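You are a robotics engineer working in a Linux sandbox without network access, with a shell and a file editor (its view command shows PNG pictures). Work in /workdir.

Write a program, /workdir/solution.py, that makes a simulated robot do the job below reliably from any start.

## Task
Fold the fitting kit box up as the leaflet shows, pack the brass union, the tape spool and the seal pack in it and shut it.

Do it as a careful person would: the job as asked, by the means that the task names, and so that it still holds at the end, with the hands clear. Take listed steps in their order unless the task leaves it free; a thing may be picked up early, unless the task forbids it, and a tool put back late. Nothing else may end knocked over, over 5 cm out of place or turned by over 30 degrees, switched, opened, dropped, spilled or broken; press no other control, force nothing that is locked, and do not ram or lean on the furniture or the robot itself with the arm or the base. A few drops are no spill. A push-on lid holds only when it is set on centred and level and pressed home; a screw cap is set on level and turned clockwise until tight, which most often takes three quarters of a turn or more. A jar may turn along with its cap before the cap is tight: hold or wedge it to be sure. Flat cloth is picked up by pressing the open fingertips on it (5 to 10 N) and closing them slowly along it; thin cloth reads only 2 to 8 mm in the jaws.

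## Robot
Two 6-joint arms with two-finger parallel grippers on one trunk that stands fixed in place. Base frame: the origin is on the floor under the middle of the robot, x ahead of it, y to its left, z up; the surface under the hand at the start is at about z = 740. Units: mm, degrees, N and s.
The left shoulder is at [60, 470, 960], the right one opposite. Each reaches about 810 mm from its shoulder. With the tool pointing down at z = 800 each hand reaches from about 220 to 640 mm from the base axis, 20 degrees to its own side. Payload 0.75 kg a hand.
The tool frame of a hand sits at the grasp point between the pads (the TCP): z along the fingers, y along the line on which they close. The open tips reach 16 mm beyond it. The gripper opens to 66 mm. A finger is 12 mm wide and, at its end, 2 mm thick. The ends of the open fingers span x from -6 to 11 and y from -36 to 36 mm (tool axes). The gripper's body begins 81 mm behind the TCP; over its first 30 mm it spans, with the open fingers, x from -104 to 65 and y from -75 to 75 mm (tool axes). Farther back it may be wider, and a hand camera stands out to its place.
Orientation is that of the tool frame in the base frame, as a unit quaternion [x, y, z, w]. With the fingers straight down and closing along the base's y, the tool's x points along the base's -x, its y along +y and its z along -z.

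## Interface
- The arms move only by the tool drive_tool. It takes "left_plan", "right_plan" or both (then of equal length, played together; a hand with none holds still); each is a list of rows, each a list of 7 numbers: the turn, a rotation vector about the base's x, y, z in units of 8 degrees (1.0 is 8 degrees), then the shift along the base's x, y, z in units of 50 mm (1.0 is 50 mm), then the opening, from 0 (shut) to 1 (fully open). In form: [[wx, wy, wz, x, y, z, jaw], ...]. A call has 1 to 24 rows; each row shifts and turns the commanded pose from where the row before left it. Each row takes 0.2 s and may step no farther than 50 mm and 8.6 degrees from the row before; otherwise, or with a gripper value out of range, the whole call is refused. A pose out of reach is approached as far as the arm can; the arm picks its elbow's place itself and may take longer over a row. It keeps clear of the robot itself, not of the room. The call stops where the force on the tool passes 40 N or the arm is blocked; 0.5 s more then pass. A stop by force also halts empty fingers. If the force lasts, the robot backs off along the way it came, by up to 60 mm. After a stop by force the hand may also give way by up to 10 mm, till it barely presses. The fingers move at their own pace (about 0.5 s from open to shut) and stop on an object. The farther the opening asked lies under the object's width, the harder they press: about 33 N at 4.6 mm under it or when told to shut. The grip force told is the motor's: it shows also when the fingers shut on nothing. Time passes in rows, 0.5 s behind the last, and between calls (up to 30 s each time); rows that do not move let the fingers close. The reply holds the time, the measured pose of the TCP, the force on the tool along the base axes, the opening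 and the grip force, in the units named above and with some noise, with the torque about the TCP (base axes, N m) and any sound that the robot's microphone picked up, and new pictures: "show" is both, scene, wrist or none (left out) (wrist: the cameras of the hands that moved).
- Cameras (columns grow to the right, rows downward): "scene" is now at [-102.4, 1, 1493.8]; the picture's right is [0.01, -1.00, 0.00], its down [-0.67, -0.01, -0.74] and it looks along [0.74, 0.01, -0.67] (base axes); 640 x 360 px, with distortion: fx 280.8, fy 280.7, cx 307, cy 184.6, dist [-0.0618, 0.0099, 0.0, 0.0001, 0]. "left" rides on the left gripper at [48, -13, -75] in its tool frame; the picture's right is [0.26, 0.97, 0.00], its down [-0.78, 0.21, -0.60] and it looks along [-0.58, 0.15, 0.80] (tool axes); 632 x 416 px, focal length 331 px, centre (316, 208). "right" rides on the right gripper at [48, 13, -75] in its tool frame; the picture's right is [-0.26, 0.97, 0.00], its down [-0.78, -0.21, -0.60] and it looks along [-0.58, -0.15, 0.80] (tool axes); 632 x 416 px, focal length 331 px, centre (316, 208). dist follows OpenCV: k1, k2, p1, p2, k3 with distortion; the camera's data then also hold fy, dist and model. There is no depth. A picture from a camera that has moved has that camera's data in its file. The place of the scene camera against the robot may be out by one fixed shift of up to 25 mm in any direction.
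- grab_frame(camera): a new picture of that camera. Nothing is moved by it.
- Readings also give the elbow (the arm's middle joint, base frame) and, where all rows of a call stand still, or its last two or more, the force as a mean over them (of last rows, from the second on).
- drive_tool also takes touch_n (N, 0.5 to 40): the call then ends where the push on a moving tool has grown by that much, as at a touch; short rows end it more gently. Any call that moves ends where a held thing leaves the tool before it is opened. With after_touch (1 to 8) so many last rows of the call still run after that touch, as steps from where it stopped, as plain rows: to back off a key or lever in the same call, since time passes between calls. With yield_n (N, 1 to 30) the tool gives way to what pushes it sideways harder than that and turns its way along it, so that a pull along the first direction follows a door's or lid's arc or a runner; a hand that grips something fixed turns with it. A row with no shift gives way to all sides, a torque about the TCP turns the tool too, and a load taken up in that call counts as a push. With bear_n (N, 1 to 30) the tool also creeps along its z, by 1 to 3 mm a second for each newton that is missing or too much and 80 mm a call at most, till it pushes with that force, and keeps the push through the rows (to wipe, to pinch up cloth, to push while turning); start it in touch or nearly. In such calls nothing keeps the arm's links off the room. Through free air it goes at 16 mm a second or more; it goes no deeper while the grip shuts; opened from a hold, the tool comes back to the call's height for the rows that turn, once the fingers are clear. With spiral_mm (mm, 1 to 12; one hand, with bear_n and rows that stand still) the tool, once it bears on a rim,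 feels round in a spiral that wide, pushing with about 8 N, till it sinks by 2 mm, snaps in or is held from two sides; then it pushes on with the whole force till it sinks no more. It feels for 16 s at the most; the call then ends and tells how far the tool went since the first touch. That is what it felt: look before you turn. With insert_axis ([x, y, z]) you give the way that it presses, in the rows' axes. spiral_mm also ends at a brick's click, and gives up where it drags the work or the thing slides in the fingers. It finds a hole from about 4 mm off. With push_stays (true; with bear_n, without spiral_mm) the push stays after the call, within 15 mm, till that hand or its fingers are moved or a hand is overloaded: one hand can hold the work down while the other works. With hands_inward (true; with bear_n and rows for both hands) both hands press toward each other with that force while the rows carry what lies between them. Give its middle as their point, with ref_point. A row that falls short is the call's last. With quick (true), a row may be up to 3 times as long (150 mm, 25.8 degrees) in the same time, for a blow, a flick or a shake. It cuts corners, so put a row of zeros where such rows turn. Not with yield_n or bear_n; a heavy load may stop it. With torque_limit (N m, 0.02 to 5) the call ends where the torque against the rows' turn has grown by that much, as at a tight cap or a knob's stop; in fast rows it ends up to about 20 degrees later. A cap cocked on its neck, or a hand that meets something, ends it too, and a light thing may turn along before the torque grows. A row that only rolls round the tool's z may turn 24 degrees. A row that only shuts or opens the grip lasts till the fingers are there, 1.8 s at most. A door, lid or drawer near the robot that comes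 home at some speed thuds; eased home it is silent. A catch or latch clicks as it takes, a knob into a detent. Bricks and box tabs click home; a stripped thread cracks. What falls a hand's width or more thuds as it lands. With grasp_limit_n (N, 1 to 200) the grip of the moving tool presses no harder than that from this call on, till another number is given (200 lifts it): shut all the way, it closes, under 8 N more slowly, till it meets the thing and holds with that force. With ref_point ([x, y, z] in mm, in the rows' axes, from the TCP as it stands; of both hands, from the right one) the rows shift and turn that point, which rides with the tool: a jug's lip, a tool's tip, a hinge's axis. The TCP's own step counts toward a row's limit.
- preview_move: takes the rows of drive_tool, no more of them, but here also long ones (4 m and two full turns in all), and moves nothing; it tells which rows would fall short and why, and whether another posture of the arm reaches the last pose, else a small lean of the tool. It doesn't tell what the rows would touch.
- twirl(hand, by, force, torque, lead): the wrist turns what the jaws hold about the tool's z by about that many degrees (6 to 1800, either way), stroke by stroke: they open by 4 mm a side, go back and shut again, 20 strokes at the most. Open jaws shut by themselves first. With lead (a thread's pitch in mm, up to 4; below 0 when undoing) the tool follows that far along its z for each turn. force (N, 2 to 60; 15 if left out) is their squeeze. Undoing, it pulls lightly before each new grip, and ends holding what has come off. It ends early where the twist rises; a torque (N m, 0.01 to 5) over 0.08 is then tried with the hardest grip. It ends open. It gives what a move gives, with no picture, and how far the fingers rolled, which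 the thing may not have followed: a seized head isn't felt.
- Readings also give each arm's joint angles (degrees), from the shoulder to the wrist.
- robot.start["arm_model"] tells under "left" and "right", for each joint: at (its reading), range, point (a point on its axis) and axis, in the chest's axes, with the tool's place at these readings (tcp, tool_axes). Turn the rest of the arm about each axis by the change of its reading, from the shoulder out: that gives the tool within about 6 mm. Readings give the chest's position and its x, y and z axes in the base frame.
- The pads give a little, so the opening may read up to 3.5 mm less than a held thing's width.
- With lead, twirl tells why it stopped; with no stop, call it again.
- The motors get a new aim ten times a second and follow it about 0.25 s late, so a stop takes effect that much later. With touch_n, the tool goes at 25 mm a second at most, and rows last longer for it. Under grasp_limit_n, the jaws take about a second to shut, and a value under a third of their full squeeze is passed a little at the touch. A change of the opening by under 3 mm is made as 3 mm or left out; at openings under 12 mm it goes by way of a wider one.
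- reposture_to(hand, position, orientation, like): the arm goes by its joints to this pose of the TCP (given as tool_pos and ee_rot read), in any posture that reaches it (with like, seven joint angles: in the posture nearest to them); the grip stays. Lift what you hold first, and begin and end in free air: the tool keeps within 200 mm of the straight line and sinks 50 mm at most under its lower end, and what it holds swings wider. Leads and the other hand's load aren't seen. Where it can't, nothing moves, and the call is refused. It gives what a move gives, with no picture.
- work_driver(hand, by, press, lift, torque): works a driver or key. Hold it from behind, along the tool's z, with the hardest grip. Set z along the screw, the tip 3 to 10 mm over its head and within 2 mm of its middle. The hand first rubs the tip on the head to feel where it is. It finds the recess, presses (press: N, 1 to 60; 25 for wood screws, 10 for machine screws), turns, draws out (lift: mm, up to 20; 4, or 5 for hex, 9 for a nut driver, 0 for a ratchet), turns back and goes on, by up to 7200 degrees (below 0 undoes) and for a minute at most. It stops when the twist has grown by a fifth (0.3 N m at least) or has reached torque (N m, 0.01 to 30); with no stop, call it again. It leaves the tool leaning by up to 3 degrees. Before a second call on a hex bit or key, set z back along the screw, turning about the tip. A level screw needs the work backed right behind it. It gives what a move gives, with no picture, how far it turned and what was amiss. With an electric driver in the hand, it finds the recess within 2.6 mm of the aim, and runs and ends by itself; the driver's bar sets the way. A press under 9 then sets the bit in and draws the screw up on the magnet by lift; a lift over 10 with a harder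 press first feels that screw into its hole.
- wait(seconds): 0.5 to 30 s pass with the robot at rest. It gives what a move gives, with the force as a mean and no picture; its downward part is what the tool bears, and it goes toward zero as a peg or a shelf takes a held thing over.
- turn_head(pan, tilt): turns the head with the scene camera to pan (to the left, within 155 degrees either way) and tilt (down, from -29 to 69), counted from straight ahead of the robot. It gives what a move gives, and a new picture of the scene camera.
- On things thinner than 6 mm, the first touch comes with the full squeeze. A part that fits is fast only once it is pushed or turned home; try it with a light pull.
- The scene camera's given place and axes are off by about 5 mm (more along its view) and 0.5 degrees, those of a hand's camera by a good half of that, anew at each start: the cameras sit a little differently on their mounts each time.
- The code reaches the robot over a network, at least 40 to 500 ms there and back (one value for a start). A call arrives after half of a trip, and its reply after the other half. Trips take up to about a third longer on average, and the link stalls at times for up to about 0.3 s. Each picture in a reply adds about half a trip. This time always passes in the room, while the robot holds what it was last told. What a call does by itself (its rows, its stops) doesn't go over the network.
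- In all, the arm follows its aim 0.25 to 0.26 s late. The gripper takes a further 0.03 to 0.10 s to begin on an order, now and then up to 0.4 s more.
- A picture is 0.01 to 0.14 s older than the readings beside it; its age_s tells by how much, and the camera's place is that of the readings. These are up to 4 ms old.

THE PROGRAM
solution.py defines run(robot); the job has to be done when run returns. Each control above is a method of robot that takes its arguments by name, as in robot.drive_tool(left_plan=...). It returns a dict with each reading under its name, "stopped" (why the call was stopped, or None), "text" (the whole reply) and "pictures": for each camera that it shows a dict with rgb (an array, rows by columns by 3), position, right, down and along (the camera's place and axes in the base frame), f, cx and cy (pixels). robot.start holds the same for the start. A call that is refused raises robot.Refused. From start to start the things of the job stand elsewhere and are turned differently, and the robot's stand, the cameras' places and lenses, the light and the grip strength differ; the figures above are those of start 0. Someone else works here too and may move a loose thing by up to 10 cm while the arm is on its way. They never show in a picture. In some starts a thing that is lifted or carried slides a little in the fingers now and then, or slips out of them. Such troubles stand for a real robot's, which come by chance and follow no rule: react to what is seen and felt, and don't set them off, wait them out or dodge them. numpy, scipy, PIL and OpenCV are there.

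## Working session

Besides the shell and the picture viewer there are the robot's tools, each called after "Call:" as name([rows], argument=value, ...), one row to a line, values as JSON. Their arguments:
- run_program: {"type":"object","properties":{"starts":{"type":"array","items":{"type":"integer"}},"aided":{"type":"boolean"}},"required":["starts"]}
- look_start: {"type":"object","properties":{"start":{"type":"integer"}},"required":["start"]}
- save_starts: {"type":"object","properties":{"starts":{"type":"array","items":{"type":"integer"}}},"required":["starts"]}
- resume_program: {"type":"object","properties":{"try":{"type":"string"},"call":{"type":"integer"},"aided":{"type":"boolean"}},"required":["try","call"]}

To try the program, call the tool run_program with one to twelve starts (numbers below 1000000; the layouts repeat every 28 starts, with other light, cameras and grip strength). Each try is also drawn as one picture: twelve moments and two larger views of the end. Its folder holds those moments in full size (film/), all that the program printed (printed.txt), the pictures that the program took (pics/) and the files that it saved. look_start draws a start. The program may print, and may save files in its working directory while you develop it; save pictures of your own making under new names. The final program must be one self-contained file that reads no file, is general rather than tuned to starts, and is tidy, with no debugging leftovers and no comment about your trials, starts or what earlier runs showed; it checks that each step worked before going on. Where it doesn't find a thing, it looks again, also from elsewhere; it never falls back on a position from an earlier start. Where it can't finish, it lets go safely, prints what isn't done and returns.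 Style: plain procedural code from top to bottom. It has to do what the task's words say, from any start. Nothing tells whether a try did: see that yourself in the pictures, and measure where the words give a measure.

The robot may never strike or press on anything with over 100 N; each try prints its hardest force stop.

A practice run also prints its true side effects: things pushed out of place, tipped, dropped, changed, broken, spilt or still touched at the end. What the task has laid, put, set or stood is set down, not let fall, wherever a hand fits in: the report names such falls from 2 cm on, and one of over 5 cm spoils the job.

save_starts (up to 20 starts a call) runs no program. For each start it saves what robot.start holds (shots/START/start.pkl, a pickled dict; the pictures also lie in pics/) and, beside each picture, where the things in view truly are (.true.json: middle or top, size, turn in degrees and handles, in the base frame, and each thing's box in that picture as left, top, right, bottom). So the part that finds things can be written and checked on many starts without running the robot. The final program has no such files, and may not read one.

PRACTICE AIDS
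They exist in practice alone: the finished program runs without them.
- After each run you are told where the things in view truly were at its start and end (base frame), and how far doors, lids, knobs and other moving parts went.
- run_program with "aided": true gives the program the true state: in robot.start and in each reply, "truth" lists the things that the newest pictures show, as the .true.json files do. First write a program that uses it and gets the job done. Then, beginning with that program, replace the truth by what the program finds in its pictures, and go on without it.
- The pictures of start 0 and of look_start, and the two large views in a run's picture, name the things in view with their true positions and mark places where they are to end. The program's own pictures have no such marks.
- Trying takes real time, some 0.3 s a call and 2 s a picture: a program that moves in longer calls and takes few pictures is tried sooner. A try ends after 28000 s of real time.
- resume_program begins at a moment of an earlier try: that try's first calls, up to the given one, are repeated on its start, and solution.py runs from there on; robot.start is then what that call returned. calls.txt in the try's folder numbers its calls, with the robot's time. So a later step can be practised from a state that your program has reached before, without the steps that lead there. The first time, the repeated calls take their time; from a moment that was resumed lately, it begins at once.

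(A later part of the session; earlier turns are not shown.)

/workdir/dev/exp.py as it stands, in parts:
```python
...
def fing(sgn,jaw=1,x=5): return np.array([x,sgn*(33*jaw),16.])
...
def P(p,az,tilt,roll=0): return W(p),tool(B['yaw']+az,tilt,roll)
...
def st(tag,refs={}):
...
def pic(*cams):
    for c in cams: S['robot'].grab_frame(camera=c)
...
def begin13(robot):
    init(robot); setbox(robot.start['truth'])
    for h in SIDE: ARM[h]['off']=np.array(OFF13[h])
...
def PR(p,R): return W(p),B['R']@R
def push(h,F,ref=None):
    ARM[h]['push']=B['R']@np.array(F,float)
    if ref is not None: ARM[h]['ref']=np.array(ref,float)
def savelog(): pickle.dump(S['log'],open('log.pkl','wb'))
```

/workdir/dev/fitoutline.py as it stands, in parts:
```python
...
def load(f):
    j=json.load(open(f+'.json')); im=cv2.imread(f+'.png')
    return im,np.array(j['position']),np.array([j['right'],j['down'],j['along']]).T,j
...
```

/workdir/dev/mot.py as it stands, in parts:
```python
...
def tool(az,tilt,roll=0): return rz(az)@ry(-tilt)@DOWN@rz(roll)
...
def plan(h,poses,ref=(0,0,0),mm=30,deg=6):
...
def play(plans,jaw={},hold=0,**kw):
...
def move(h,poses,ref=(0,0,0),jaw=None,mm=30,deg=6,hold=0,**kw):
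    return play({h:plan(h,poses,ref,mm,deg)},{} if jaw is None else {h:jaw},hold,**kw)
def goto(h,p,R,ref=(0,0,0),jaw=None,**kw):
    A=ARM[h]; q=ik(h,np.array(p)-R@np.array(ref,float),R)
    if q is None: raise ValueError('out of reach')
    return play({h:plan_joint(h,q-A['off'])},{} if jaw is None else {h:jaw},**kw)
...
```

```bash
cd /workdir && ls && ls dev && cat dev/kin.py dev/mot.py
```

```text
dev
pics
runs
shots
solution.py
start0
tmp
e1.py
e2.py
e3.py
e4.py
exp.py
fitoutline.py
flat.py
geo.py
kin.py
mk.sh
mont.py
mot.py
rect.py
import numpy as np
from scipy.spatial.transform import Rotation as Rot
DOWN = np.diag([-1.,1,-1])
SIDE={'left':1,'right':-1}
def rx(a):
    c,s=np.cos(np.radians(a)),np.sin(np.radians(a)); return np.array([[1,0,0],[0,c,-s],[0,s,c]])
def ry(a):
    c,s=np.cos(np.radians(a)),np.sin(np.radians(a)); return np.array([[c,0,s],[0,1,0],[-s,0,c]])
def rz(a):
    c,s=np.cos(np.radians(a)),np.sin(np.radians(a)); return np.array([[c,-s,0],[s,c,0],[0,0,1]])
UP=np.hypot(300,60); KN=np.degrees(np.arctan2(60,300)); FORE=300.; HAND=199.7
LIM=np.array([[-175,175],[-104,70],[2,178],[-175,175],[-105,126],[-175,175]])
def fk(h,q,full=False):
    s=SIDE[h]; sh=np.array([60,470*s,960.]); A=rz(-s*q[0]); B=A@ry(q[1]); el=sh+B@[60,0,300]
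    C=B@ry(q[2]); wr=el+C[:,2]*FORE; D=C@rz(-s*q[3]); E=D@ry(q[4]); R=E@rz(-s*q[5]); p=wr+R[:,2]*HAND
    if full: return p,R,np.array([sh,sh,el,el,wr,wr]),np.array([-s*A[:,2],A[:,1],A[:,1],-s*C[:,2],D[:,1],-s*R[:,2]])
    return p,R
def jac(h,q):
    p,R,P,A=fk(h,q,True); return np.vstack([np.cross(A,p-P).T,A.T])
def ik(h,p,R,near=None):
    s=SIDE[h]; w=np.asarray(p)-R[:,2]*HAND-[60,470*s,960]; az=np.degrees(np.arctan2(w[1],w[0])); r=np.hypot(w[0],w[1]); d=np.hypot(r,w[2])
    if d>UP+FORE-.01: return None
    a=np.degrees(np.arccos((UP**2+d*d-FORE**2)/(2*UP*d))); b=np.degrees(np.arccos((UP**2+FORE**2-d*d)/(2*UP*FORE)))
    q1=np.degrees(np.arctan2(r,w[2]))-a-KN; q2=180-b+KN
    M=(rz(az)@ry(q1+q2)).T@R; q4=np.degrees(np.arccos(np.clip(M[2,2],-1,1)))
    q3=np.degrees(np.arctan2(M[1,2],M[0,2])); q5=np.degrees(np.arctan2(M[2,1],-M[2,0]))
    wrap=lambda x:(x+180)%360-180
    sols=[np.array([-s*az,q1,q2,-s*q3,q4,-s*q5]),np.array([-s*az,q1,q2,wrap(-s*q3+180),-q4,wrap(-s*q5+180)])]
    if near is None: return sols[0]
    return min(sols,key=lambda q:np.abs(q-near).sum())
def joints(r,h): return np.array(r[h+'_joint angles'])[[0,1,3,4,5,6]]
def pose(r,h): return np.array(r[h+'_tool_pos']), Rot.from_quat(r[h+'_ee_rot']).as_matrix()
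def grav(h,q):
    p,R,P,A=fk(h,q,True)
    ms=[(.8,P[1]+(P[2]-P[1])*.68,2),(.75,P[2]+(P[4]-P[2])*.55,3),(.85,P[4]+R@[-8,0,85],6)]
    t=np.zeros(6)
    for m,c,n in ms: t[:n]+=(np.cross(c-P[:n],[0,0,-9.81e-3*m])*A[:n]).sum(1)
    return t
FRICTION=np.array([.17,.68,.45,.12,.15,.28]); SAG=np.array([0,.15,.16,.75,.3,0])
S={'t':0,'log':[]}
KP=np.array([43,265,227,10,37,10.])
ARM={}
def init(robot):
    S['robot']=robot; S['r']=robot.start
    for h in SIDE:
        q=joints(robot.start,h); p,R=fk(h,q)
        qc=ik(h,p,R,q)-SAG*grav(h,q)
        pc,Rc=fk(h,qc)
        ARM[h]=dict(cmd=(pc,DOWN),off=np.zeros(6),fr=np.zeros(6),bias=np.zeros(6),jaw=1.,aim=q.copy(),push=np.zeros(3),ref=np.array([5,0,16.]))
def qread(h): return ik(h,*pose(S['r'],h),joints(S['r'],h)) if ik(h,*pose(S['r'],h)) is not None else joints(S['r'],h)
def true_pose(h): return fk(h,qread(h)+ARM[h]['off'])
def tool(az,tilt,roll=0): return rz(az)@ry(-tilt)@DOWN@rz(roll)
def line(h,a,b,ref,mm,deg):
    (p0,R0),(p1,R1)=a,b; w=Rot.from_matrix(R1@R0.T).as_rotvec()
    n=int(max(np.ceil(np.linalg.norm(p1-p0)/mm),np.ceil(np.degrees(np.linalg.norm(w))/deg),1))
    return [(p0+(p1-p0)*t,Rot.from_rotvec(w*t).as_matrix()@R0) for t in np.arange(1,n+1)/n]
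def plan(h,poses,ref=(0,0,0),mm=30,deg=6):
    A=ARM[h]; ref=np.array(ref,float); q=A['aim']; p,R=fk(h,q+A['off']); cur=(p+R@ref,R); Q=[]
    for P in poses:
        P=(np.array(P[0],float),P[1])
        for p,R in line(h,cur,P,ref,mm,deg):
            qq=ik(h,p-R@ref,R,q+A['off'])
            if qq is None or (qq<LIM[:,0]).any() or (qq>LIM[:,1]).any() or abs(qq-A['off']-q).max()>60: raise ValueError(f'{h} out of reach {p} {qq} {q}')
            q=qq-A['off']; Q.append(q)
        cur=P
    return Q
def plan_joint(h,q1,mm=40,deg=7):
    q0=ARM[h]['aim']; n=1
    while True:
        Q=[q0+(q1-q0)*t for t in np.linspace(0,1,n+1)]; P=[fk(h,q) for q in Q]
        if all(np.linalg.norm(b[0]-a[0])<mm and Rot.from_matrix(b[1]@a[1].T).magnitude()<np.radians(deg) for a,b in zip(P,P[1:])): return Q[1:]
        n+=1
def rows_for(h,Q,jaws):
    A=ARM[h]; rows=[]
    for q,j in zip(Q,jaws):
        A['fr']=np.clip(A['fr']+(q-A['aim'])*4,-FRICTION,FRICTION); A['aim']=q
        tau=jac(h,q).T@np.r_[A['push'],np.cross(fk(h,q)[1]@A['ref'],A['push'])]/1000
        A['qc']=q-SAG*grav(h,q)+A['fr']+A['bias']+np.degrees(tau/KP)
        p,R=fk(h,A['qc']); p0,R0=A['cmd']
        w=Rot.from_matrix(R@R0.T).as_rotvec(degrees=True); d=p-p0
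        k=min(1,8.5/(np.linalg.norm(w)+1e-9),49/(np.linalg.norm(d)+1e-9)); w*=k; d*=k
        A['cmd']=(p0+d,Rot.from_rotvec(w,degrees=True).as_matrix()@R0); A['jaw']=j
        rows.append([*(w/8),*(d/50),j])
    return rows
def play(plans,jaw={},hold=0,**kw):
    n=max(len(Q) for Q in plans.values())+hold; rows={}
    for h,Q in plans.items():
        Q=list(Q) or [ARM[h]['aim']]; Q=Q+[Q[-1]]*(n-len(Q)); j=jaw.get(h,ARM[h]['jaw'])
        rows[h]=rows_for(h,Q,j if np.ndim(j) else [j]*n)
    for i in range(0,n,24):
        S['r']=r=S['robot'].drive_tool(**{h+'_plan':v[i:i+24] for h,v in rows.items()},**kw)
        S['log'].append((r,{h:dict(ARM[h]) for h in SIDE}))
        if r['stopped']: print('STOP',r['stopped']); break
        extra=[l for l in r['text'].split('\n') if not l.startswith(('left_','right_','time','chest','head','left joints','right joints','truth'))]
        if extra: print('TEXT',extra)
    return r
def move(h,poses,ref=(0,0,0),jaw=None,mm=30,deg=6,hold=0,**kw):
    return play({h:plan(h,poses,ref,mm,deg)},{} if jaw is None else {h:jaw},hold,**kw)
def goto(h,p,R,ref=(0,0,0),jaw=None,**kw):
    A=ARM[h]; q=ik(h,np.array(p)-R@np.array(ref,float),R)
    if q is None: raise ValueError('out of reach')
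    return play({h:plan_joint(h,q-A['off'])},{} if jaw is None else {h:jaw},**kw)
def settle(hands,tol=.7,n=4):
    for i in range(n):
        todo={}
        for h in hands:
            A=ARM[h]; e=A['aim']-qread(h); d=jac(h,A['aim'])@np.radians(e)
            if np.linalg.norm(d[:3])>tol or np.linalg.norm(d[3:])>.012:
                new=np.clip(A['fr']+e*4,-FRICTION,FRICTION); A['bias']=A['bias']+np.where(abs(new-A['fr'])<.05,e*.8,0)*1; A['fr']=new; todo[h]=[A['aim']]
        if not todo: break
        play(todo,hold=1)
    return i
```

```bash
cd /workdir && cat dev/flat.py dev/exp.py dev/e4.py dev/mk.sh dev/mont.py; ls runs
```

```text
import cv2
from scipy.ndimage import map_coordinates
HALF=np.array([(0,-188.4),(27.3,-188.4),(29.3,-191.4),(60.4,-191.4),(62.4,-188.4),(75.8,-188.4),(79,-133.4),(83,-133.4),(83,-79),(85,-79),(85,-138.1),(120.6,-138.1),(130.7,-118),(130.7,-78.8),(132.5,-78.8),(132.5,78.8),(130.7,78.8),(130.7,116.4),(120.6,136.6),(85,136.6),(85,79),(81.6,79),(81.6,133.4),(77.8,133.4),(77.8,139),(87.3,141.2),(99.4,151.3),(110.6,167.6),(120.1,186.3),(120.1,262.7),(78,279.5),(78,286.4),(72.4,286.4),(60.6,329),(0,329)],float)
SLOT=np.array([(26.5,-77.4),(26.5,-72.8),(63.2,-72.8),(63.2,-77.4),(26.5,-77.4)])
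def flat_samples():
    P=[];N=[];C=[]
    for poly in (HALF,SLOT):
        for i,(a,b) in enumerate(zip(poly,poly[1:])):
            L=np.linalg.norm(b-a); d=(b-a)/L
            if L<7: continue
            n=int(L/5)
            for t in (np.arange(n)+1)/(n+1):
                for m in (1,-1):
                    P.append((a+(b-a)*t)*[m,1]); N.append([d[1]*m,-d[0]]); C.append(poly is HALF and i not in (7,9,18,19,21,24))
    return np.c_[P,np.zeros(len(P))],np.c_[N,np.zeros(len(P))],np.array(C)
FP,FN,FC=flat_samples()
def sm(im,q): return map_coordinates(im,[q[...,1],q[...,0]],order=1,mode='nearest')
def fit_flat(pic,t,R):
    """t,R: camera in the frame of the blank's top face"""
    f=pic['rgb'].astype('f4'); H,W=f.shape[:2]
    fing=cv2.morphologyEx((f.max(2)<75).astype('u1'),cv2.MORPH_OPEN,np.ones((9,9)))
    fing=cv2.dilate(fing,np.ones((5,5))).astype('f4')
    g=cv2.GaussianBlur(f,(0,0),.7); ch=(g[...,0]-g[...,2])
    cardv=np.percentile(ch[fing==0],85); feat=np.clip(ch/cardv,-.5,1.2)
    def proj(x,P):
        c=(P-t-x[3:])@(Rot.from_rotvec(x[:3]).as_matrix()@R); return c[:,:2]/np.maximum(c[:,2:],5)*pic['f']+[pic['cx']-.5,pic['cy']-.5]
    x=np.zeros(6); pri=np.array([1/.05]*3+[1/10]*3)
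    for rng in (45,35,25,16,10,6,4,3,2.5,2.5):
        k=FC if rng>5 else np.ones(len(FP),bool); P,N=FP[k],FN[k]
        u=proj(x,P); tn=proj(x,P+np.cross([0,0,1],N))-u; un=np.c_[tn[:,1],-tn[:,0]]; un/=np.linalg.norm(un,axis=1)[:,None]+1e-9
        un*=np.sign(((proj(x,P+N)-u)*un).sum(1))[:,None]
        s=np.arange(-rng,rng+.01,1 if rng>5 else .25); q=u[:,None]+un[:,None]*s[None,:,None]
        if rng>5: d=3; G=sm(feat,q-un[:,None]*d)-sm(feat,q+un[:,None]*d); th=.45
        else: d=.8; G=sm(g[...,0],q-un[:,None]*d)-sm(g[...,0],q+un[:,None]*d); th=18
        bad=(sm(fing,q+un[:,None]*d)>0)|(sm(fing,q)>0)|(q<2).any(2)|(q>[W-3,H-3]).any(2)
        G[bad]=0; G*=1-.3*(s/rng)**2; j=G.argmax(1); ok=(G.max(1)>th)&~bad[:,len(s)//2]
        tgt=(u+un*s[j][:,None])[ok]; P=P[ok]; un=un[ok]
        for _ in range(3):
            r=((proj(x,P)-tgt)*un).sum(1); J=np.stack([((proj(x+e,P)-tgt)*un).sum(1)-r for e in np.eye(6)*1e-4],1)/1e-4
            c=max(rng/4,.6); w=1/(1+(r/c)**2)/c**2*.3
            Hh=J.T@(J*w[:,None])+np.diag(pri**2); x=x-np.linalg.solve(Hh,J.T@(w*r)+pri**2*x)
    return t+x[3:],Rot.from_rotvec(x[:3]).as_matrix()@R,int((abs(r)<1).sum()),np.median(abs(r)) if len(r) else 9,Hh
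def cam_of(pic): return np.array(pic['position']),np.array([pic['right'],pic['down'],pic['along']]).T
def true_box(truth):
    T={x['name']:x for x in truth}; A=[];B=[]
    K={'fitting kit box':(0,0),'inner wall':(0,-164.6),'front wall':(0,-107.2),'back wall':(0,107.2),'lid':(0,209.3),'lid flap':(0,306.9),'right side':(107.2,0),'left side':(-107.2,0),'right lid wing':(96.6,212.6),'left lid wing':(-96.6,212.6),'right front ear':(107.1,-107.5),'left front ear':(-107.1,-107.5),'right back ear':(107.1,106.8),'left back ear':(-107.1,106.8),'wall top':(0,-136.1)}
    for n,p in K.items():
        n=n if n.startswith('fit') else 'fitting kit box '+n
        if n in T: A.append(complex(*p)); B.append(complex(*T[n]['centre'][:2]))
    A=np.array(A);B=np.array(B); z=((B-B.mean())*np.conj(A-A.mean())).sum(); z/=abs(z); c=B.mean()-z*A.mean()
    return np.array([c.real,c.imag,743.]),rz(np.degrees(np.angle(z)))
import pickle
np.set_printoptions(linewidth=200,suppress=True,precision=1)
B={}
TIP=np.array([5,0,16.])
def fing(sgn,jaw=1,x=5): return np.array([x,sgn*(33*jaw),16.])
def setbox(truth):
    t,R=true_box(truth); t[2]=740; B['t']=t; B['R']=R; B['yaw']=np.degrees(np.arctan2(R[1,0],R[0,0]))
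def W(p): return B['t']+B['R']@np.array(p,float)
def P(p,az,tilt,roll=0): return W(p),tool(B['yaw']+az,tilt,roll)
SH={'inner wall':'iw','wall top':'wt','front wall':'fw','right front ear':'rfe','left front ear':'lfe','right back ear':'rbe','left back ear':'lbe','right side':'rs','left side':'ls','right lid wing':'rw','left lid wing':'lw','back wall':'bw','lid':'lid','lid flap':'fl'}
def st(tag,refs={}):
    r=S['r']; s=f"{r['time_s']:6.1f} {tag:10s}"
    for h,ref in refs.items():
        p,R=true_pose(h); pa,Ra=fk(h,ARM[h]['aim']+ARM[h]['off']); ref=np.array(ref,float)
        s+=f" {h[0]}:{B['R'].T@(p+R@ref-B['t'])} err{B['R'].T@(p+R@ref-pa-Ra@ref)} F{B['R'].T@r[h+'_wrist_force']} g{r[h+'_grip_width']:.0f}"
    for x in r.get('truth',[]):
        if x['name']=='fitting kit box': s+=f" box{B['R'].T@(x['centre']-B['t'])} {(x['yaw']-B['yaw']+180)%360-180:.0f} t{x['tilt']}"
    s+=' '+' '.join(f"{SH[x['name'][16:]]}={x['now']:.0f}" for x in r.get('truth',[]) if 'now' in x and abs(x['now'])>.4)
    print(s.replace('  ',' ').replace('  ',' '))
def pic(*cams):
    for c in cams: S['robot'].grab_frame(camera=c)
OFF13={'left':[0.14,0.07,-0.06,-0.42,0.11,-4.33],'right':[0.03,-0.58,0.45,0.9,-0.88,5.17]}
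def begin13(robot):
    init(robot); setbox(robot.start['truth'])
    for h in SIDE: ARM[h]['off']=np.array(OFF13[h])
def cam_tool(h):
    s=SIDE[h]; return np.array([48.4,-12.8*s,-74.5]),np.array([[.256*s,.9667,0],[-.776,.2055*s,-.596],[-.576,.1525*s,.803]]).T
def lookpose(h,eye,at,up):
    """tool pose whose camera is at eye, looks at 'at'; picture's down along 'up'"""
    a=np.array(at,float)-eye; a/=np.linalg.norm(a); d=np.array(up,float); d-=a*(a@d); d/=np.linalg.norm(d)
    tc,Rc=cam_tool(h); R=np.array([np.cross(d,a),d,a]).T@Rc.T; R=Rot.from_matrix(R).as_matrix()
    return eye-R@tc,R

def PR(p,R): return W(p),B['R']@R
def push(h,F,ref=None):
    ARM[h]['push']=B['R']@np.array(F,float)
    if ref is not None: ARM[h]['ref']=np.array(ref,float)
def savelog(): pickle.dump(S['log'],open('log.pkl','wb'))
def run(robot):
    begin13(robot)
    C=np.array([10,0,16.])
    goto('right',*P((0,20,40),-115,35,0),C,jaw=0)
    move('right',[P((0,20,4),-115,35,0)],C,mm=10)
    push('right',(0,0,-22),C); play({'right':[]},hold=1); st(f'f',{'right':C})
    for al,F in ((15,8),(0,8)):
        R=ry(al)@tool(90,30,0); sg=1 if R[0,1]>0 else -1; L=fing(sg,1,10)
        goto('left',*PR((139,-20,40),R),L,jaw=1)
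        move('left',[PR((136,-20,0.5),R)],L,mm=10); st('l',{'left':L})
        move('left',[PR((131,-20,0),R)],L,mm=3)
        for f in (F/2,F):
            push('left',(-f,0,0),L); push('right',(f*.6,0,-22)); play({'left':[],'right':[]},hold=1); st(f'f{f}',{'left':L})
        for a in (3,6,10,15,20,30,40):
            c,s=np.cos(np.radians(a)),np.sin(np.radians(a))
            push('left',(-F*c,0,-F*s+1.5),L)
            move('left',[PR((80+51*c,-20,51*s),R)],L,mm=2); st(f'a{a}',{'left':L})
            if true_pose('left')[0][2]>800: break
        pic('left')
        push('left',(0,0,0),L); push('right',(0,0,-22)); play({'left':plan('left',[PR((150,-20,40),R)],L,mm=10),'right':[]}); st('back',{'left':L})
        robot.wait(seconds=5); pic('scene'); play({'left':[]},hold=1); st('later',{'right':C})
    savelog()
#!/bin/bash
cd /workdir; cat dev/kin.py dev/flat.py dev/mot.py dev/exp.py $1 > solution.py
import sys,cv2,numpy as np,os
out=sys.argv[1]; cols=int(sys.argv[2]); fs=sys.argv[3:]
ims=[]
for f in fs:
    im=cv2.imread(f)
    if 'left' in os.path.basename(f) or 'right' in os.path.basename(f): im=im[::-1,::-1].copy()
    c=np.zeros((416,640,3),np.uint8)
    s=min(640/im.shape[1],416/im.shape[0])
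    if s<1: im=cv2.resize(im,None,fx=s,fy=s,interpolation=cv2.INTER_AREA)
    c[:im.shape[0],:im.shape[1]]=im[:416,:640]
    cv2.putText(c,os.path.basename(f)[:-4],(4,16),0,.55,(0,0,255),2); ims.append(c)
while len(ims)%cols: ims.append(ims[0]*0)
cv2.imwrite(out,np.vstack([np.hstack(ims[i:i+cols]) for i in range(0,len(ims),cols)]))
003_start13
004_start13
005_start13
005_start4
006_start13
007_start13
008_start13
009_start13
```

```bash
cd /workdir && ls runs/009_start13 runs/009_start13/film runs/009_start13/pics; cat shots/13/pics/000_scene.true.json | head -c 5000; ls tmp pics
```

```text
runs/009_start13:
calls.txt
film
film.png
log.pkl
pics
printed.txt
solution.py

runs/009_start13/film:
00_0s.png
01_6s.png
02_12s.png
03_17s.png
04_23s.png
05_33s.png
06_38s.png
07_44s.png
08_50s.png
09_58s.png
10_58s.png
11_60s.png

runs/009_start13/pics:
000_left.json
000_left.png
000_right.json
000_right.png
000_scene.json
000_scene.png
020_left.json
020_left.png
024_scene.json
024_scene.png
041_left.json
041_left.png
045_scene.json
045_scene.png
{"time_s": 0.0, "things": [{"name": "fitting kit box", "centre": [434.0, 18.0, 741.0], "size": [163.0, 163.0, 3.0], "yaw": -168.0, "tilt": 0, "foot_top_z": [740.0, 743.0], "box": [277, 157, 343, 211]}, {"name": "brass union", "centre": [547.0, 306.0, 752.0], "size": [38.0, 38.0, 25.0], "yaw": -64.0, "tilt": 0, "foot_top_z": [740.0, 765.0], "box": [210, 143, 223, 156]}, {"name": "fitting kit box inside", "top": [435.0, 16.0, 743.0], "size": [136.0, 126.0], "yaw": -168.0}, {"name": "tape spool", "centre": [466.0, 386.0, 749.0], "size": [52.0, 52.0, 18.0], "yaw": 74.0, "tilt": 0, "foot_top_z": [740.0, 758.0], "box": [176, 161, 195, 178]}, {"name": "seal pack", "centre": [347.0, -353.0, 751.0], "size": [62.0, 42.0, 22.0], "yaw": 55.0, "tilt":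 0, "foot_top_z": [740.0, 762.0], "box": [429, 195, 459, 221]}, {"name": "fitting kit box right back ear", "centre": [351.0, -109.0, 741.0], "handles": [[360.0, -129.0, 741.0]], "moves": "turns", "axis": [-0.98, -0.2, 0.0], "pivot": [345.0, -81.0, 741.0], "now": 0.0, "shut_open": [90.0, 0.0], "box": [342, 199, 366, 216]}, {"name": "fitting kit box right front ear", "centre": [308.0, 101.0, 741.0], "handles": [[307.0, 124.0, 741.0]], "moves": "turns", "axis": [0.98, 0.2, 0.0], "pivot": [313.0, 72.0, 741.0], "now": -0.0, "shut_open": [90.0, 0.0], "box": [264, 211, 288, 228]}, {"name": "fitting kit box right lid wing", "centre": [383.0, -210.0, 741.0], "handles": [[370.0, -225.0, 741.0]], "moves": "turns", "axis": [-0.2, 0.98, 0.0], "pivot": [401.0, -203.0, 741.0], "now": 0.0, "shut_open": [90.0, 0.0], "box": [363, 189, 410, 207]}, {"name": "fitting kit box inner wall", "centre": [401.0, 179.0, 741.0], "handles": [[397.0, 196.0, 741.0]], "moves": "turns", "axis": [0.98, 0.2, 0.0], "pivot": [406.0, 154.0, 741.0], "now": -0.0, "shut_open": [90.0, 0.0], "box": [241, 167, 263, 214]}, {"name": "fitting kit box wall top", "centre": [407.0, 151.0, 741.0], "moves": "turns", "axis": [0.98, 0.2, 0.0], "pivot": [407.0, 148.0, 741.0], "now": -0.0, "shut_open": [90.0, 0.0], "box": [258, 167, 266, 213]}, {"name": "fitting kit box right side", "centre": [329.0, -4.0, 741.0], "moves": "turns", "axis": [-0.2, 0.98, 0.0], "pivot": [354.0, 1.0, 741.0], "now": -0.0, "shut_open": [90.0, 0.0], "box": [285, 201, 347, 226]}, {"name": "fitting kit box front wall", "centre": [412.0, 123.0, 741.0], "moves": "turns", "axis": [0.98, 0.2, 0.0], "pivot": [418.0, 98.0, 741.0], "now": -0.0, "shut_open": [90.0, 0.0], "box": [260, 164, 284, 213]}, {"name": "fitting kit box back wall", "centre": [456.0, -87.0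, 741.0], "moves": "turns", "axis": [-0.98, -0.2, 0.0], "pivot": [451.0, -62.0, 741.0], "now": -0.0, "shut_open": [90.0, 0.0], "box": [330, 155, 361, 201]}, {"name": "fitting kit box lid", "centre": [477.0, -187.0, 741.0], "moves": "turns", "axis": [-0.98, -0.2, 0.0], "pivot": [461.0, -112.0, 741.0], "now": 0.0, "shut_open": [90.0, 0.0], "box": [347, 149, 412, 197]}, {"name": "fitting kit box left front ear", "centre": [517.0, 145.0, 741.0], "handles": [[503.0, 165.0, 741.0]], "moves": "turns", "axis": [0.98, 0.2, 0.0], "pivot": [524.0, 116.0, 741.0], "now": -0.0, "shut_open": [90.0, 0.0], "box": [257, 152, 278, 167]}, {"name": "fitting kit box lid flap", "centre": [497.0, -283.0, 741.0], "handles": [[499.0, -296.0, 741.0]], "moves": "turns", "axis": [-0.98, -0.2, 0.0], "pivot": [492.0, -262.0, 741.0], "now": 0.0, "shut_open": [90.0, 0.0], "box": [395, 150, 423, 187]}]}pics:

tmp:
a.png
cal.pkl
scenes0.png
scenes18.png
scenes27.png
scenes9.png
t.py
t2.py
t3.py
```

View /workdir/start0/pics/000_scene.png

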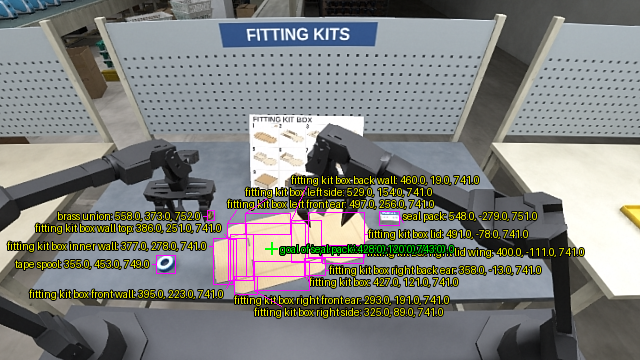

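```bash
cd /workdir && python3 -c "
import cv2
for f in ['runs/009_start13/film/07_44s.png','runs/009_start13/film.png']: print(cv2.imread(f).shape)"; cat runs/009_start13/printed.txt | tail -22; cat runs/009_start13/calls.txt | head -8 | cut -c1-200; python3 - <<E
import pickle
s=pickle.load(open('/workdir/shots/13/start.pkl','rb'))
print(s.keys())
print(s['text'][:3000])
E
```

```text
(400, 640, 3)
(1000, 1280, 3)
 15.1 f8   l:[131.2 -18.7 -0. ] err[ 0.2 1.3 -0. ] F[17.5 -7.1 9. ] g66 box[ 0.2 -0.3 1. ] 0 t0 
 16.3 a3   l:[131.5 -19.3 1.3] err[ 0.6 0.7 -1.3] F[11.9 4.1 -5.6] g66 box[ 0.2 -0.3 1. ] 0 t0 rs=1
 17.4 a6   l:[131.1 -19.3 2.6] err[ 0.4 0.7 -2.8] F[12.3 8.6 -7. ] g66 box[-0.8 -0.1 1. ] -1 t0 rs=3
 18.6 a10  l:[131.1 -19.5 5.6] err[ 0.9 0.5 -3.2] F[12.9 6.4 -5.7] g66 box[-0.8 -0.1 1. ] -1 t0 rs=6
 20.0 a15  l:[130.2 -19.8 10.4] err[ 1. 0.2 -2.8] F[12.2 5.8 -7.2] g66 box[-0.8 -0.1 1. ] -1 t0 rs=12
 21.4 a20  l:[129. -20.2 13.7] err[ 1.1 -0.2 -3.8] F[11.8 5.7 -6.6] g66 box[-0.8 -0.1 1. ] -1 t0 rs=16
 23.1 a30  l:[ 78.3 -39.4 22. ] err[-45.8 -19.4 -3.5] F[-0. -0.6 -5.9] g66 box[-0.8 -0.1 1. ] -1 t0 rs=3
 24.9 a40  l:[ 82.3 -38.6 25.3] err[-36.7 -18.6 -7.5] F[ 1.2 -1.8 -5.7] g66 box[-0.8 -0.1 1. ] -1 t0 rs=3
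 27.0 back  l:[150.3 -20.2 37.9] err[ 0.3 -0.2 -2.1] F[-3.6 7.7 -5.9] g66 box[-0.8 -0.1 1. ] -1 t0 rs=3
 34.2 later  r:[ 1.7 20.2 3.8] err[ 1.7 0.2 -0.2] F[-2.7 -3.6 23.7] g0 box[-0.8 -0.1 1. ] -1 t0 rs=3
 37.1 l   l:[137.3 -18.5 2.1] err[1.3 1.5 1.6] F[ 4.7 -7.4 8.2] g66 box[-0.8 -0.1 1. ] -1 t0 rs=3
 39.4 f4.0  l:[131.5 -17.9 1.3] err[0.5 2.1 1.3] F[12.2 -7.2 7.1] g66 box[-0.8 -0.1 1. ] -1 t0 rs=3
 40.3 f8   l:[130.9 -18.2 0.7] err[-0.1 1.8 0.7] F[18.9 -5.1 4.9] g66 box[-0.8 -0.1 1. ] -1 t0 rs=2
 41.5 a3   l:[130.4 -18.5 1.2] err[-0.6 1.5 -1.5] F[14.8 3.7 -6.6] g66 box[-1.5 1.1 1. ] -1 t0 rs=2
 42.7 a6   l:[130.4 -18.9 1.7] err[-0.3 1.1 -3.6] F[11.8 7.2 -5.9] g66 box[-1.5 1.1 1. ] -1 t0 rs=3
 43.9 a10  l:[129.6 -18.3 6.3] err[-0.6 1.7 -2.5] F[14. 5. -7.9] g66 box[-1.5 1.1 1. ] -1 t0 rs=8
 45.3 a15  l:[129.3 -18.9 9.9] err[ 0.1 1.1 -3.3] F[14.2 3.3 -6.4] g66 box[-1.5 1.1 1. ] -2 t0 rs=12
 46.7 a20  l:[128.4 -18.9 13. ] err[ 0.5 1.1 -4.4] F[13.2 4.5 -7.5] g66 box[-1.5 1.1 1. ] -2 t0 rs=16
 48.5 a30  l:[125.4 -20.3 19.9] err[ 1.2 -0.3 -5.6] F[11. 4.9 -6.3] g66 box[-1.7 0.2 1. ] -2 t0 rs=24
 50.3 a40  l:[121.3 -20.4 27.9] err[ 2.3 -0.4 -4.9] F[12.7 1.5 -4.4] g66 box[-1.7 0.2 1. ] -2 t0 rs=34
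 52.4 back  l:[150. -21.2 38.4] err[ 0. -1.2 -1.6] F[-3.3 8.6 -4.3] g66 box[-1.7 0.2 1. ] -2 t0 rs=12
 59.6 later  r:[ 1.8 20.6 3.8] err[ 1.8 0.6 -0.2] F[ 2.3 -0.8 24.8] g0 box[-1.7 0.2 1. ] -2 t0 rs=12
1 4.3 s drive_tool
2 5.9 s drive_tool
3 6.8 s drive_tool
4 10.4 s drive_tool
5 11.9 s drive_tool
6 13.1 s drive_tool
7 14.1 s drive_tool
8 15.1 s drive_tool
dict_keys(['stopped', 'text', 'time_s', 'left_tool_pos', 'left_ee_rot', 'left_wrist_force', 'left_wrist_torque', 'left_grip_width', 'left_grip_force', 'left_joint angles', 'left_elbow', 'right_tool_pos', 'right_ee_rot', 'right_wrist_force', 'right_wrist_torque', 'right_grip_width', 'right_grip_force', 'right_joint angles', 'right_elbow', 'chest position', 'chest axes', 'head pan, tilt', 'pictures', 'arm_model'])
time_s: 0.0
left_tool_pos: [308.8, 173.6, 1056.1]
left_ee_rot: [0.002, 1.0, 0.008, -0.006]
left_wrist_force: [0.1, 0.7, -0.3]
left_wrist_torque: [0.02, 0.01, 0.01]
left_grip_width: 66.0
left_grip_force: 0.1
left_joint angles: [50.0, 6.1, 0.0, 83.2, 0.0, 91.9, 49.8]
left_elbow: [119.0, 400.1, 1252.0]
right_tool_pos: [330.5, -123.9, 1049.0]
right_ee_rot: [-0.003, 1.0, -0.009, -0.007]
right_wrist_force: [-0.7, 0.0, -0.3]
right_wrist_torque: [0.04, -0.05, -0.02]
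right_grip_width: 66.0
right_grip_force: 0.0
right_joint angles: [52.0, 17.0, 0.0, 69.3, 0.0, 95.0, 51.6]
right_elbow: [149.2, -356.0, 1229.9]
chest position: [0.0, 0.1, 960.1]
chest axes: [[1.0, -0.0002, 0.0], [0.0002, 1.0, 0.0], [0.0, 0.0, 1.0]]
head pan, tilt: [1.6, 54.3]
```

View /workdir/runs/009_start13/film/07_44s.png

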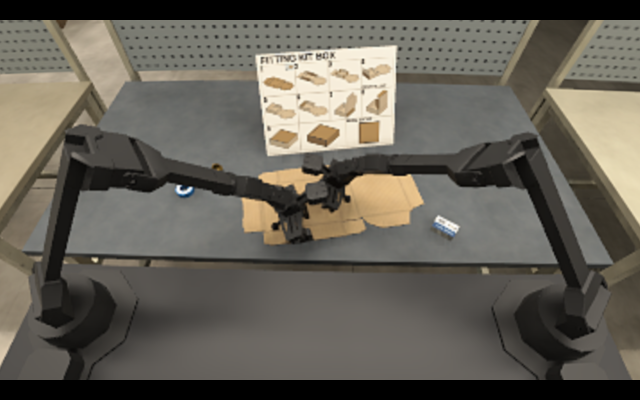

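```bash
cd /workdir && cat > dev/e5.py <<'E'
def edge(a,r=51,lap=0):
    c,s=np.cos(np.radians(a)),np.sin(np.radians(a))
    if a<=90: return np.array([81.5+r*c+1.5*s,0,1.5+r*s-1.5*c-np.interp(a,[0,40,90],[0,0,13])])
    return np.array([81.5+(r-13)*c+1.5*s,0,1.5+(r-13)*s-1.5*c])
def run(robot):
    begin13(robot)
    C=np.array([10,0,16.])
    goto('right',*P((-10,35,40),-110,45,0),C,jaw=0)
    move('right',[P((-10,35,4),-110,45,0)],C,mm=10)
    push('right',(0,0,-22),C); play({'right':[]},hold=1); st(f'f',{'right':C})
    R=tool(90,35,0); sg=1 if R[0,1]>0 else -1; L=fing(sg,1,10); Y=np.array([0,-25,0]); F=8
    goto('left',*PR((139,-25,40),R),L,jaw=1)
    move('left',[PR((136,-25,0.5),R)],L,mm=10); st('l',{'left':L})
    move('left',[PR((131,-25,0),R)],L,mm=3)
    push('left',(-F,0,0),L); push('right',(F*.6,0,-22)); play({'left':[],'right':[]},hold=1); st(f'f',{'left':L})
    def step(a,N=2.5):
        c,s=np.cos(np.radians(a)),np.sin(np.radians(a)); f=np.interp(a,[35,70],[F,0])
        push('left',(-f*c-N*s,0,-f*s+N*c),L); push('right',((f*c+N*s)*.6,0,-22))
        play({'left':plan('left',[PR(edge(a)+Y,R)],L,mm=3),'right':[]}); st(f'a{a}',{'left':L})
    def back():
        push('left',(0,0,0),L); push('right',(0,0,-22)); play({'left':plan('left',[PR((125,-25,25),R)],L,mm=10),'right':[]}); st('back',{'left':L})
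    for a in (10,20,30,40,50,60,70,80,90): step(a)
    back()
    step(90); robot.wait(seconds=8); back()
    for top in (100,110,120,130,140):
        step(90); step(top); 
        if top in(120,140): pic('left','right','scene')
        back()
    robot.wait(seconds=20); play({'left':[]},hold=1); st('later',{'right':C})
    savelog()
E
dev/mk.sh dev/e5.py
```

```text
(no output)
```

Call:
run_program(starts=[13], aided=true)

```text
start 13: the program ran to its end; ended at 111 s after 43 calls; force stops 0; side effects: kit box is still touched; picture: runs/010_start13/film.png
truly, at the start (base frame, mm): fitting kit box middle [434.0, 18.0, 741.0], turned -168.0 degrees; brass union middle [547.0, 306.0, 752.0], turned -64.0 degrees; fitting kit box inside top [435.0, 16.0, 743.0], turned -168.0 degrees; tape spool middle [466.0, 386.0, 749.0], turned 74.0 degrees; seal pack middle [347.0, -353.0, 751.0], turned 55.0 degrees; fitting kit box right back ear middle [351.0, -109.0, 741.0], turned to 0.0 degrees (shut 90.0, open 0.0); fitting kit box right front ear middle [308.0, 101.0, 741.0], turned to -0.0 degrees (shut 90.0, open 0.0); fitting kit box right lid wing middle [383.0, -210.0, 741.0], turned to 0.0 degrees (shut 90.0, open 0.0); fitting kit box inner wall middle [401.0, 179.0, 741.0], turned to -0.0 degrees (shut 90.0, open 0.0); fitting kit box wall top middle [407.0, 151.0, 741.0], turned to -0.0 degrees (shut 90.0, open 0.0); fitting kit box right side middle [329.0, -4.0, 741.0], turned to -0.0 degrees (shut 90.0, open 0.0); fitting kit box front wall middle [412.0, 123.0, 741.0], turned to -0.0 degrees (shut 90.0, open 0.0); fitting kit box back wall middle [456.0, -87.0, 741.0], turned to -0.0 degrees (shut 90.0, open 0.0); fitting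 kit box lid middle [477.0, -187.0, 741.0], turned to 0.0 degrees (shut 90.0, open 0.0); fitting kit box left front ear middle [517.0, 145.0, 741.0], turned to -0.0 degrees (shut 90.0, open 0.0); fitting kit box lid flap middle [497.0, -283.0, 741.0], turned to 0.0 degrees (shut 90.0, open 0.0)
truly, at the end (base frame, mm): fitting kit box middle [435.0, 17.0, 741.0], turned -169.0 degrees; brass union middle [547.0, 306.0, 752.0], turned -64.0 degrees; fitting kit box inside top [435.0, 15.0, 743.0], turned -169.0 degrees; tape spool middle [466.0, 386.0, 749.0], turned 74.0 degrees; seal pack middle [347.0, -353.0, 751.0], turned 55.0 degrees; fitting kit box right side middle [330.0, -4.0, 742.0], turned to 0.2 degrees (shut 90.0, open 0.0); fitting kit box back wall middle [456.0, -88.0, 741.0], turned to 0.1 degrees (shut 90.0, open 0.0); fitting kit box right front ear middle [308.0, 101.0, 742.0], turned to -0.0 degrees (shut 90.0, open 0.0); fitting kit box left side middle [540.0, 38.0, 742.0], turned to 0.1 degrees (shut 90.0, open 0.0); fitting kit box left back ear middle [561.0, -66.0, 742.0], turned to 0.1 degrees (shut 90.0, open 0.0); fitting kit box front wall middle [413.0, 122.0, 742.0], turned to 0.1 degrees (shut 90.0, open 0.0); fitting kit box right back ear middle [351.0, -109.0, 742.0], turned to 0.1 degrees (shut 90.0, open 0.0); fitting kit box wall top middle [408.0, 151.0, 742.0], turned to -0.0 degrees (shut 90.0, open 0.0); fitting kit box inner wall middle [402.0, 178.0, 742.0], turned to -0.0 degrees (shut 90.0, open 0.0); fitting kit box lid middle [476.0, -188.0, 742.0], turned to -0.1 degrees (shut 90.0, open 0.0); fitting kit box left front ear middle [518.0, 144.0, 742.0], turned to -0.0 degrees (shut 90.0, open 0.0)
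truly, parts that move: fitting kit box right back ear turns from 90 (shut) to 0 (open) degrees: 0 at the start, 0 to 0.1 on the way, 0.1 at the end; fitting kit box right front ear turns from 90 (shut) to 0 (open) degrees: -0 at the start, -0 to -0 on the way, -0 at the end; fitting kit box right lid wing turns from 90 (shut) to 0 (open) degrees: 0 at the start, 0 to 0 on the way, 0 at the end; fitting kit box inner wall turns from 90 (shut) to 0 (open) degrees: -0 at the start, -0 to -0 on the way, -0 at the end; fitting kit box wall top turns from 90 (shut) to 0 (open) degrees: -0 at the start, -0 to -0 on the way, -0 at the end; fitting kit box right side turns from 90 (shut) to 0 (open) degrees: -0 at the start, -0 to 0.2 on the way, 0.2 at the end; fitting kit box front wall turns from 90 (shut) to 0 (open) degrees: -0 at the start, -0 to 0.2 on the way, 0.1 at the end; fitting kit box back wall turns from 90 (shut) to 0 (open) degrees: -0 at the start, -0 to 0.1 on the way, 0.1 at the end
 box[-0.8 -0.1 1. ] -1 t0 
 22.2 a40  l:[ 73.1 -40.6 29. ] err[-48.4 -15.6 -4.2] F[ 0.5 -0. -4.7] g66 box[-0.6 0.9 1. ] -1 t0 
 23.6 a50  l:[ 81.3 -36.8 32.8] err[-34.2 -11.8 -4.2] F[ 0.5 -1.1 -6. ] g66 box[-0.6 0.9 1. ] -1 t0 
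 25.0 a60  l:[ 86. -31.7 37.8] err[-22.3 -6.7 -1.9] F[ 1.2 -1.9 -3.8] g66 box[-0.6 0.9 1. ] -1 t0 
 26.3 a70  l:[ 84.2 -27.9 41.4] err[-16.2 -2.9 0.3] F[ 4.3 -7.7 2.2] g66 box[-0.6 0.9 1. ] -1 t0 
 27.7 a80  l:[ 76.1 -29. 41.9] err[-15.7 -4. 0.8] F[ 5.5 -6.6 2.7] g66 box[-0.6 0.9 1. ] -1 t0 
 29.1 a90  l:[ 67.4 -30.7 39.3] err[-15.6 -5.7 -0.2] F[ 5.1 -5.6 2.9] g66 box[-0.6 0.9 1. ] -1 t0 
 30.9 back  l:[125.1 -27.1 23.4] err[ 0.1 -2.1 -1.6] F[-4.5 7.7 -5.1] g66 box[-0.6 0.9 1. ] -1 t0 
 34.7 a90  l:[ 67.4 -30.5 39.1] err[-15.6 -5.5 -0.4] F[ 5.4 -7.9 2. ] g66 box[-0.6 0.9 1. ] -1 t0 
 45.2 back  l:[124.7 -25.4 24.1] err[-0.3 -0.4 -0.9] F[-4.1 7.6 -4.7] g66 box[-0.6 0.9 1. ] -1 t0 
 49.0 a90  l:[ 66.9 -31.1 38.5] err[-16.1 -6.1 -1. ] F[ 5.3 -5.7 1.8] g66 box[-0.6 0.9 1. ] -1 t0 
 50.4 a100  l:[ 60.7 -31.6 37.6] err[-15.7 -6.6 -1.5] F[ 5.3 -6.5 3.9] g66 box[-0.6 0.9 1. ] -1 t0 
 52.4 back  l:[124.5 -26.2 22. ] err[-0.5 -1.2 -3. ] F[-4.4 8.7 -4.5] g66 box[-0.6 0.9 1. ] -1 t0 
 56.2 a90  l:[ 67.8 -30.2 38.6] err[-15.2 -5.2 -0.9] F[ 5.2 -7.4 2.4] g66 box[-0.6 0.9 1. ] -1 t0 
 58.0 a110  l:[ 56.3 -31.5 35.1] err[-13.7 -6.5 -2.6] F[ 6.3 -6.4 3.6] g66 box[-0.6 0.9 1. ] -1 t0 
 60.0 back  l:[125.9 -26.9 22.7] err[ 0.9 -1.9 -2.3] F[-4.5 9.4 -5. ] g66 box[-0.6 0.9 1. ] -1 t0 
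 63.9 a90  l:[ 67.5 -31. 37.5] err[-15.5 -6. -2. ] F[ 5.9 -7.4 2.4] g66 box[-0.6 0.9 1. ] -1 t0 
 66.0 a120  l:[ 50.9 -32.7 31.8] err[-12.9 -7.7 -3.4] F[ 5.6 -6.6 2.6] g66 box[-0.6 0.9 1. ] -1 t0 
 69.5 back  l:[124.6 -26.4 22.7] err[-0.4 -1.4 -2.3] F[-5.2 8.8 -4.9] g66 box[-0.6 0.9 1. ] -1 t0 
 73.3 a90  l:[ 67.6 -30.7 37.5] err[-15.4 -5.7 -2. ] F[ 5.4 -7.8 2. ] g66 box[-0.6 0.9 1. ] -1 t0 
 75.9 a130  l:[ 47.7 -32.8 26.6] err[-10.5 -7.8 -5. ] F[ 4.6 -6.8 4.7] g66 box[-0.6 0.9 1. ] -1 t0 
 78.2 back  l:[125.6 -28.1 20.8] err[ 0.6 -3.1 -4.2] F[-4.2 5.1 -6.6] g66 box[-0.6 0.9 1. ] -1 t0 
 82.0 a90  l:[ 67.3 -30.7 37.8] err[-15.7 -5.7 -1.7] F[ 4.9 -7. 2.5] g66 box[-0.6 0.9 1. ] -1 t0 
 85.0 a140  l:[ 44.7 -31.8 21.3] err[-8.6 -6.8 -5.8] F[ 6.1 -7.3 3. ] g66 box[-0.6 0.9 1. ] -1 t0 
 88.6 back  l:[125.3 -27.5 21.4] err[ 0.3 -2.5 -3.6] F[-4.4 8. -4.9] g66 box[-0.6 0.9 1. ] -1 t0 
 110.4 later  r:[-10.3 36.9 3.8] err[-0.3 1.9 -0.2] F[ 0.7 -1.2 27.5] g0 box[-0.6 0.9 1. ] -1 t0
```

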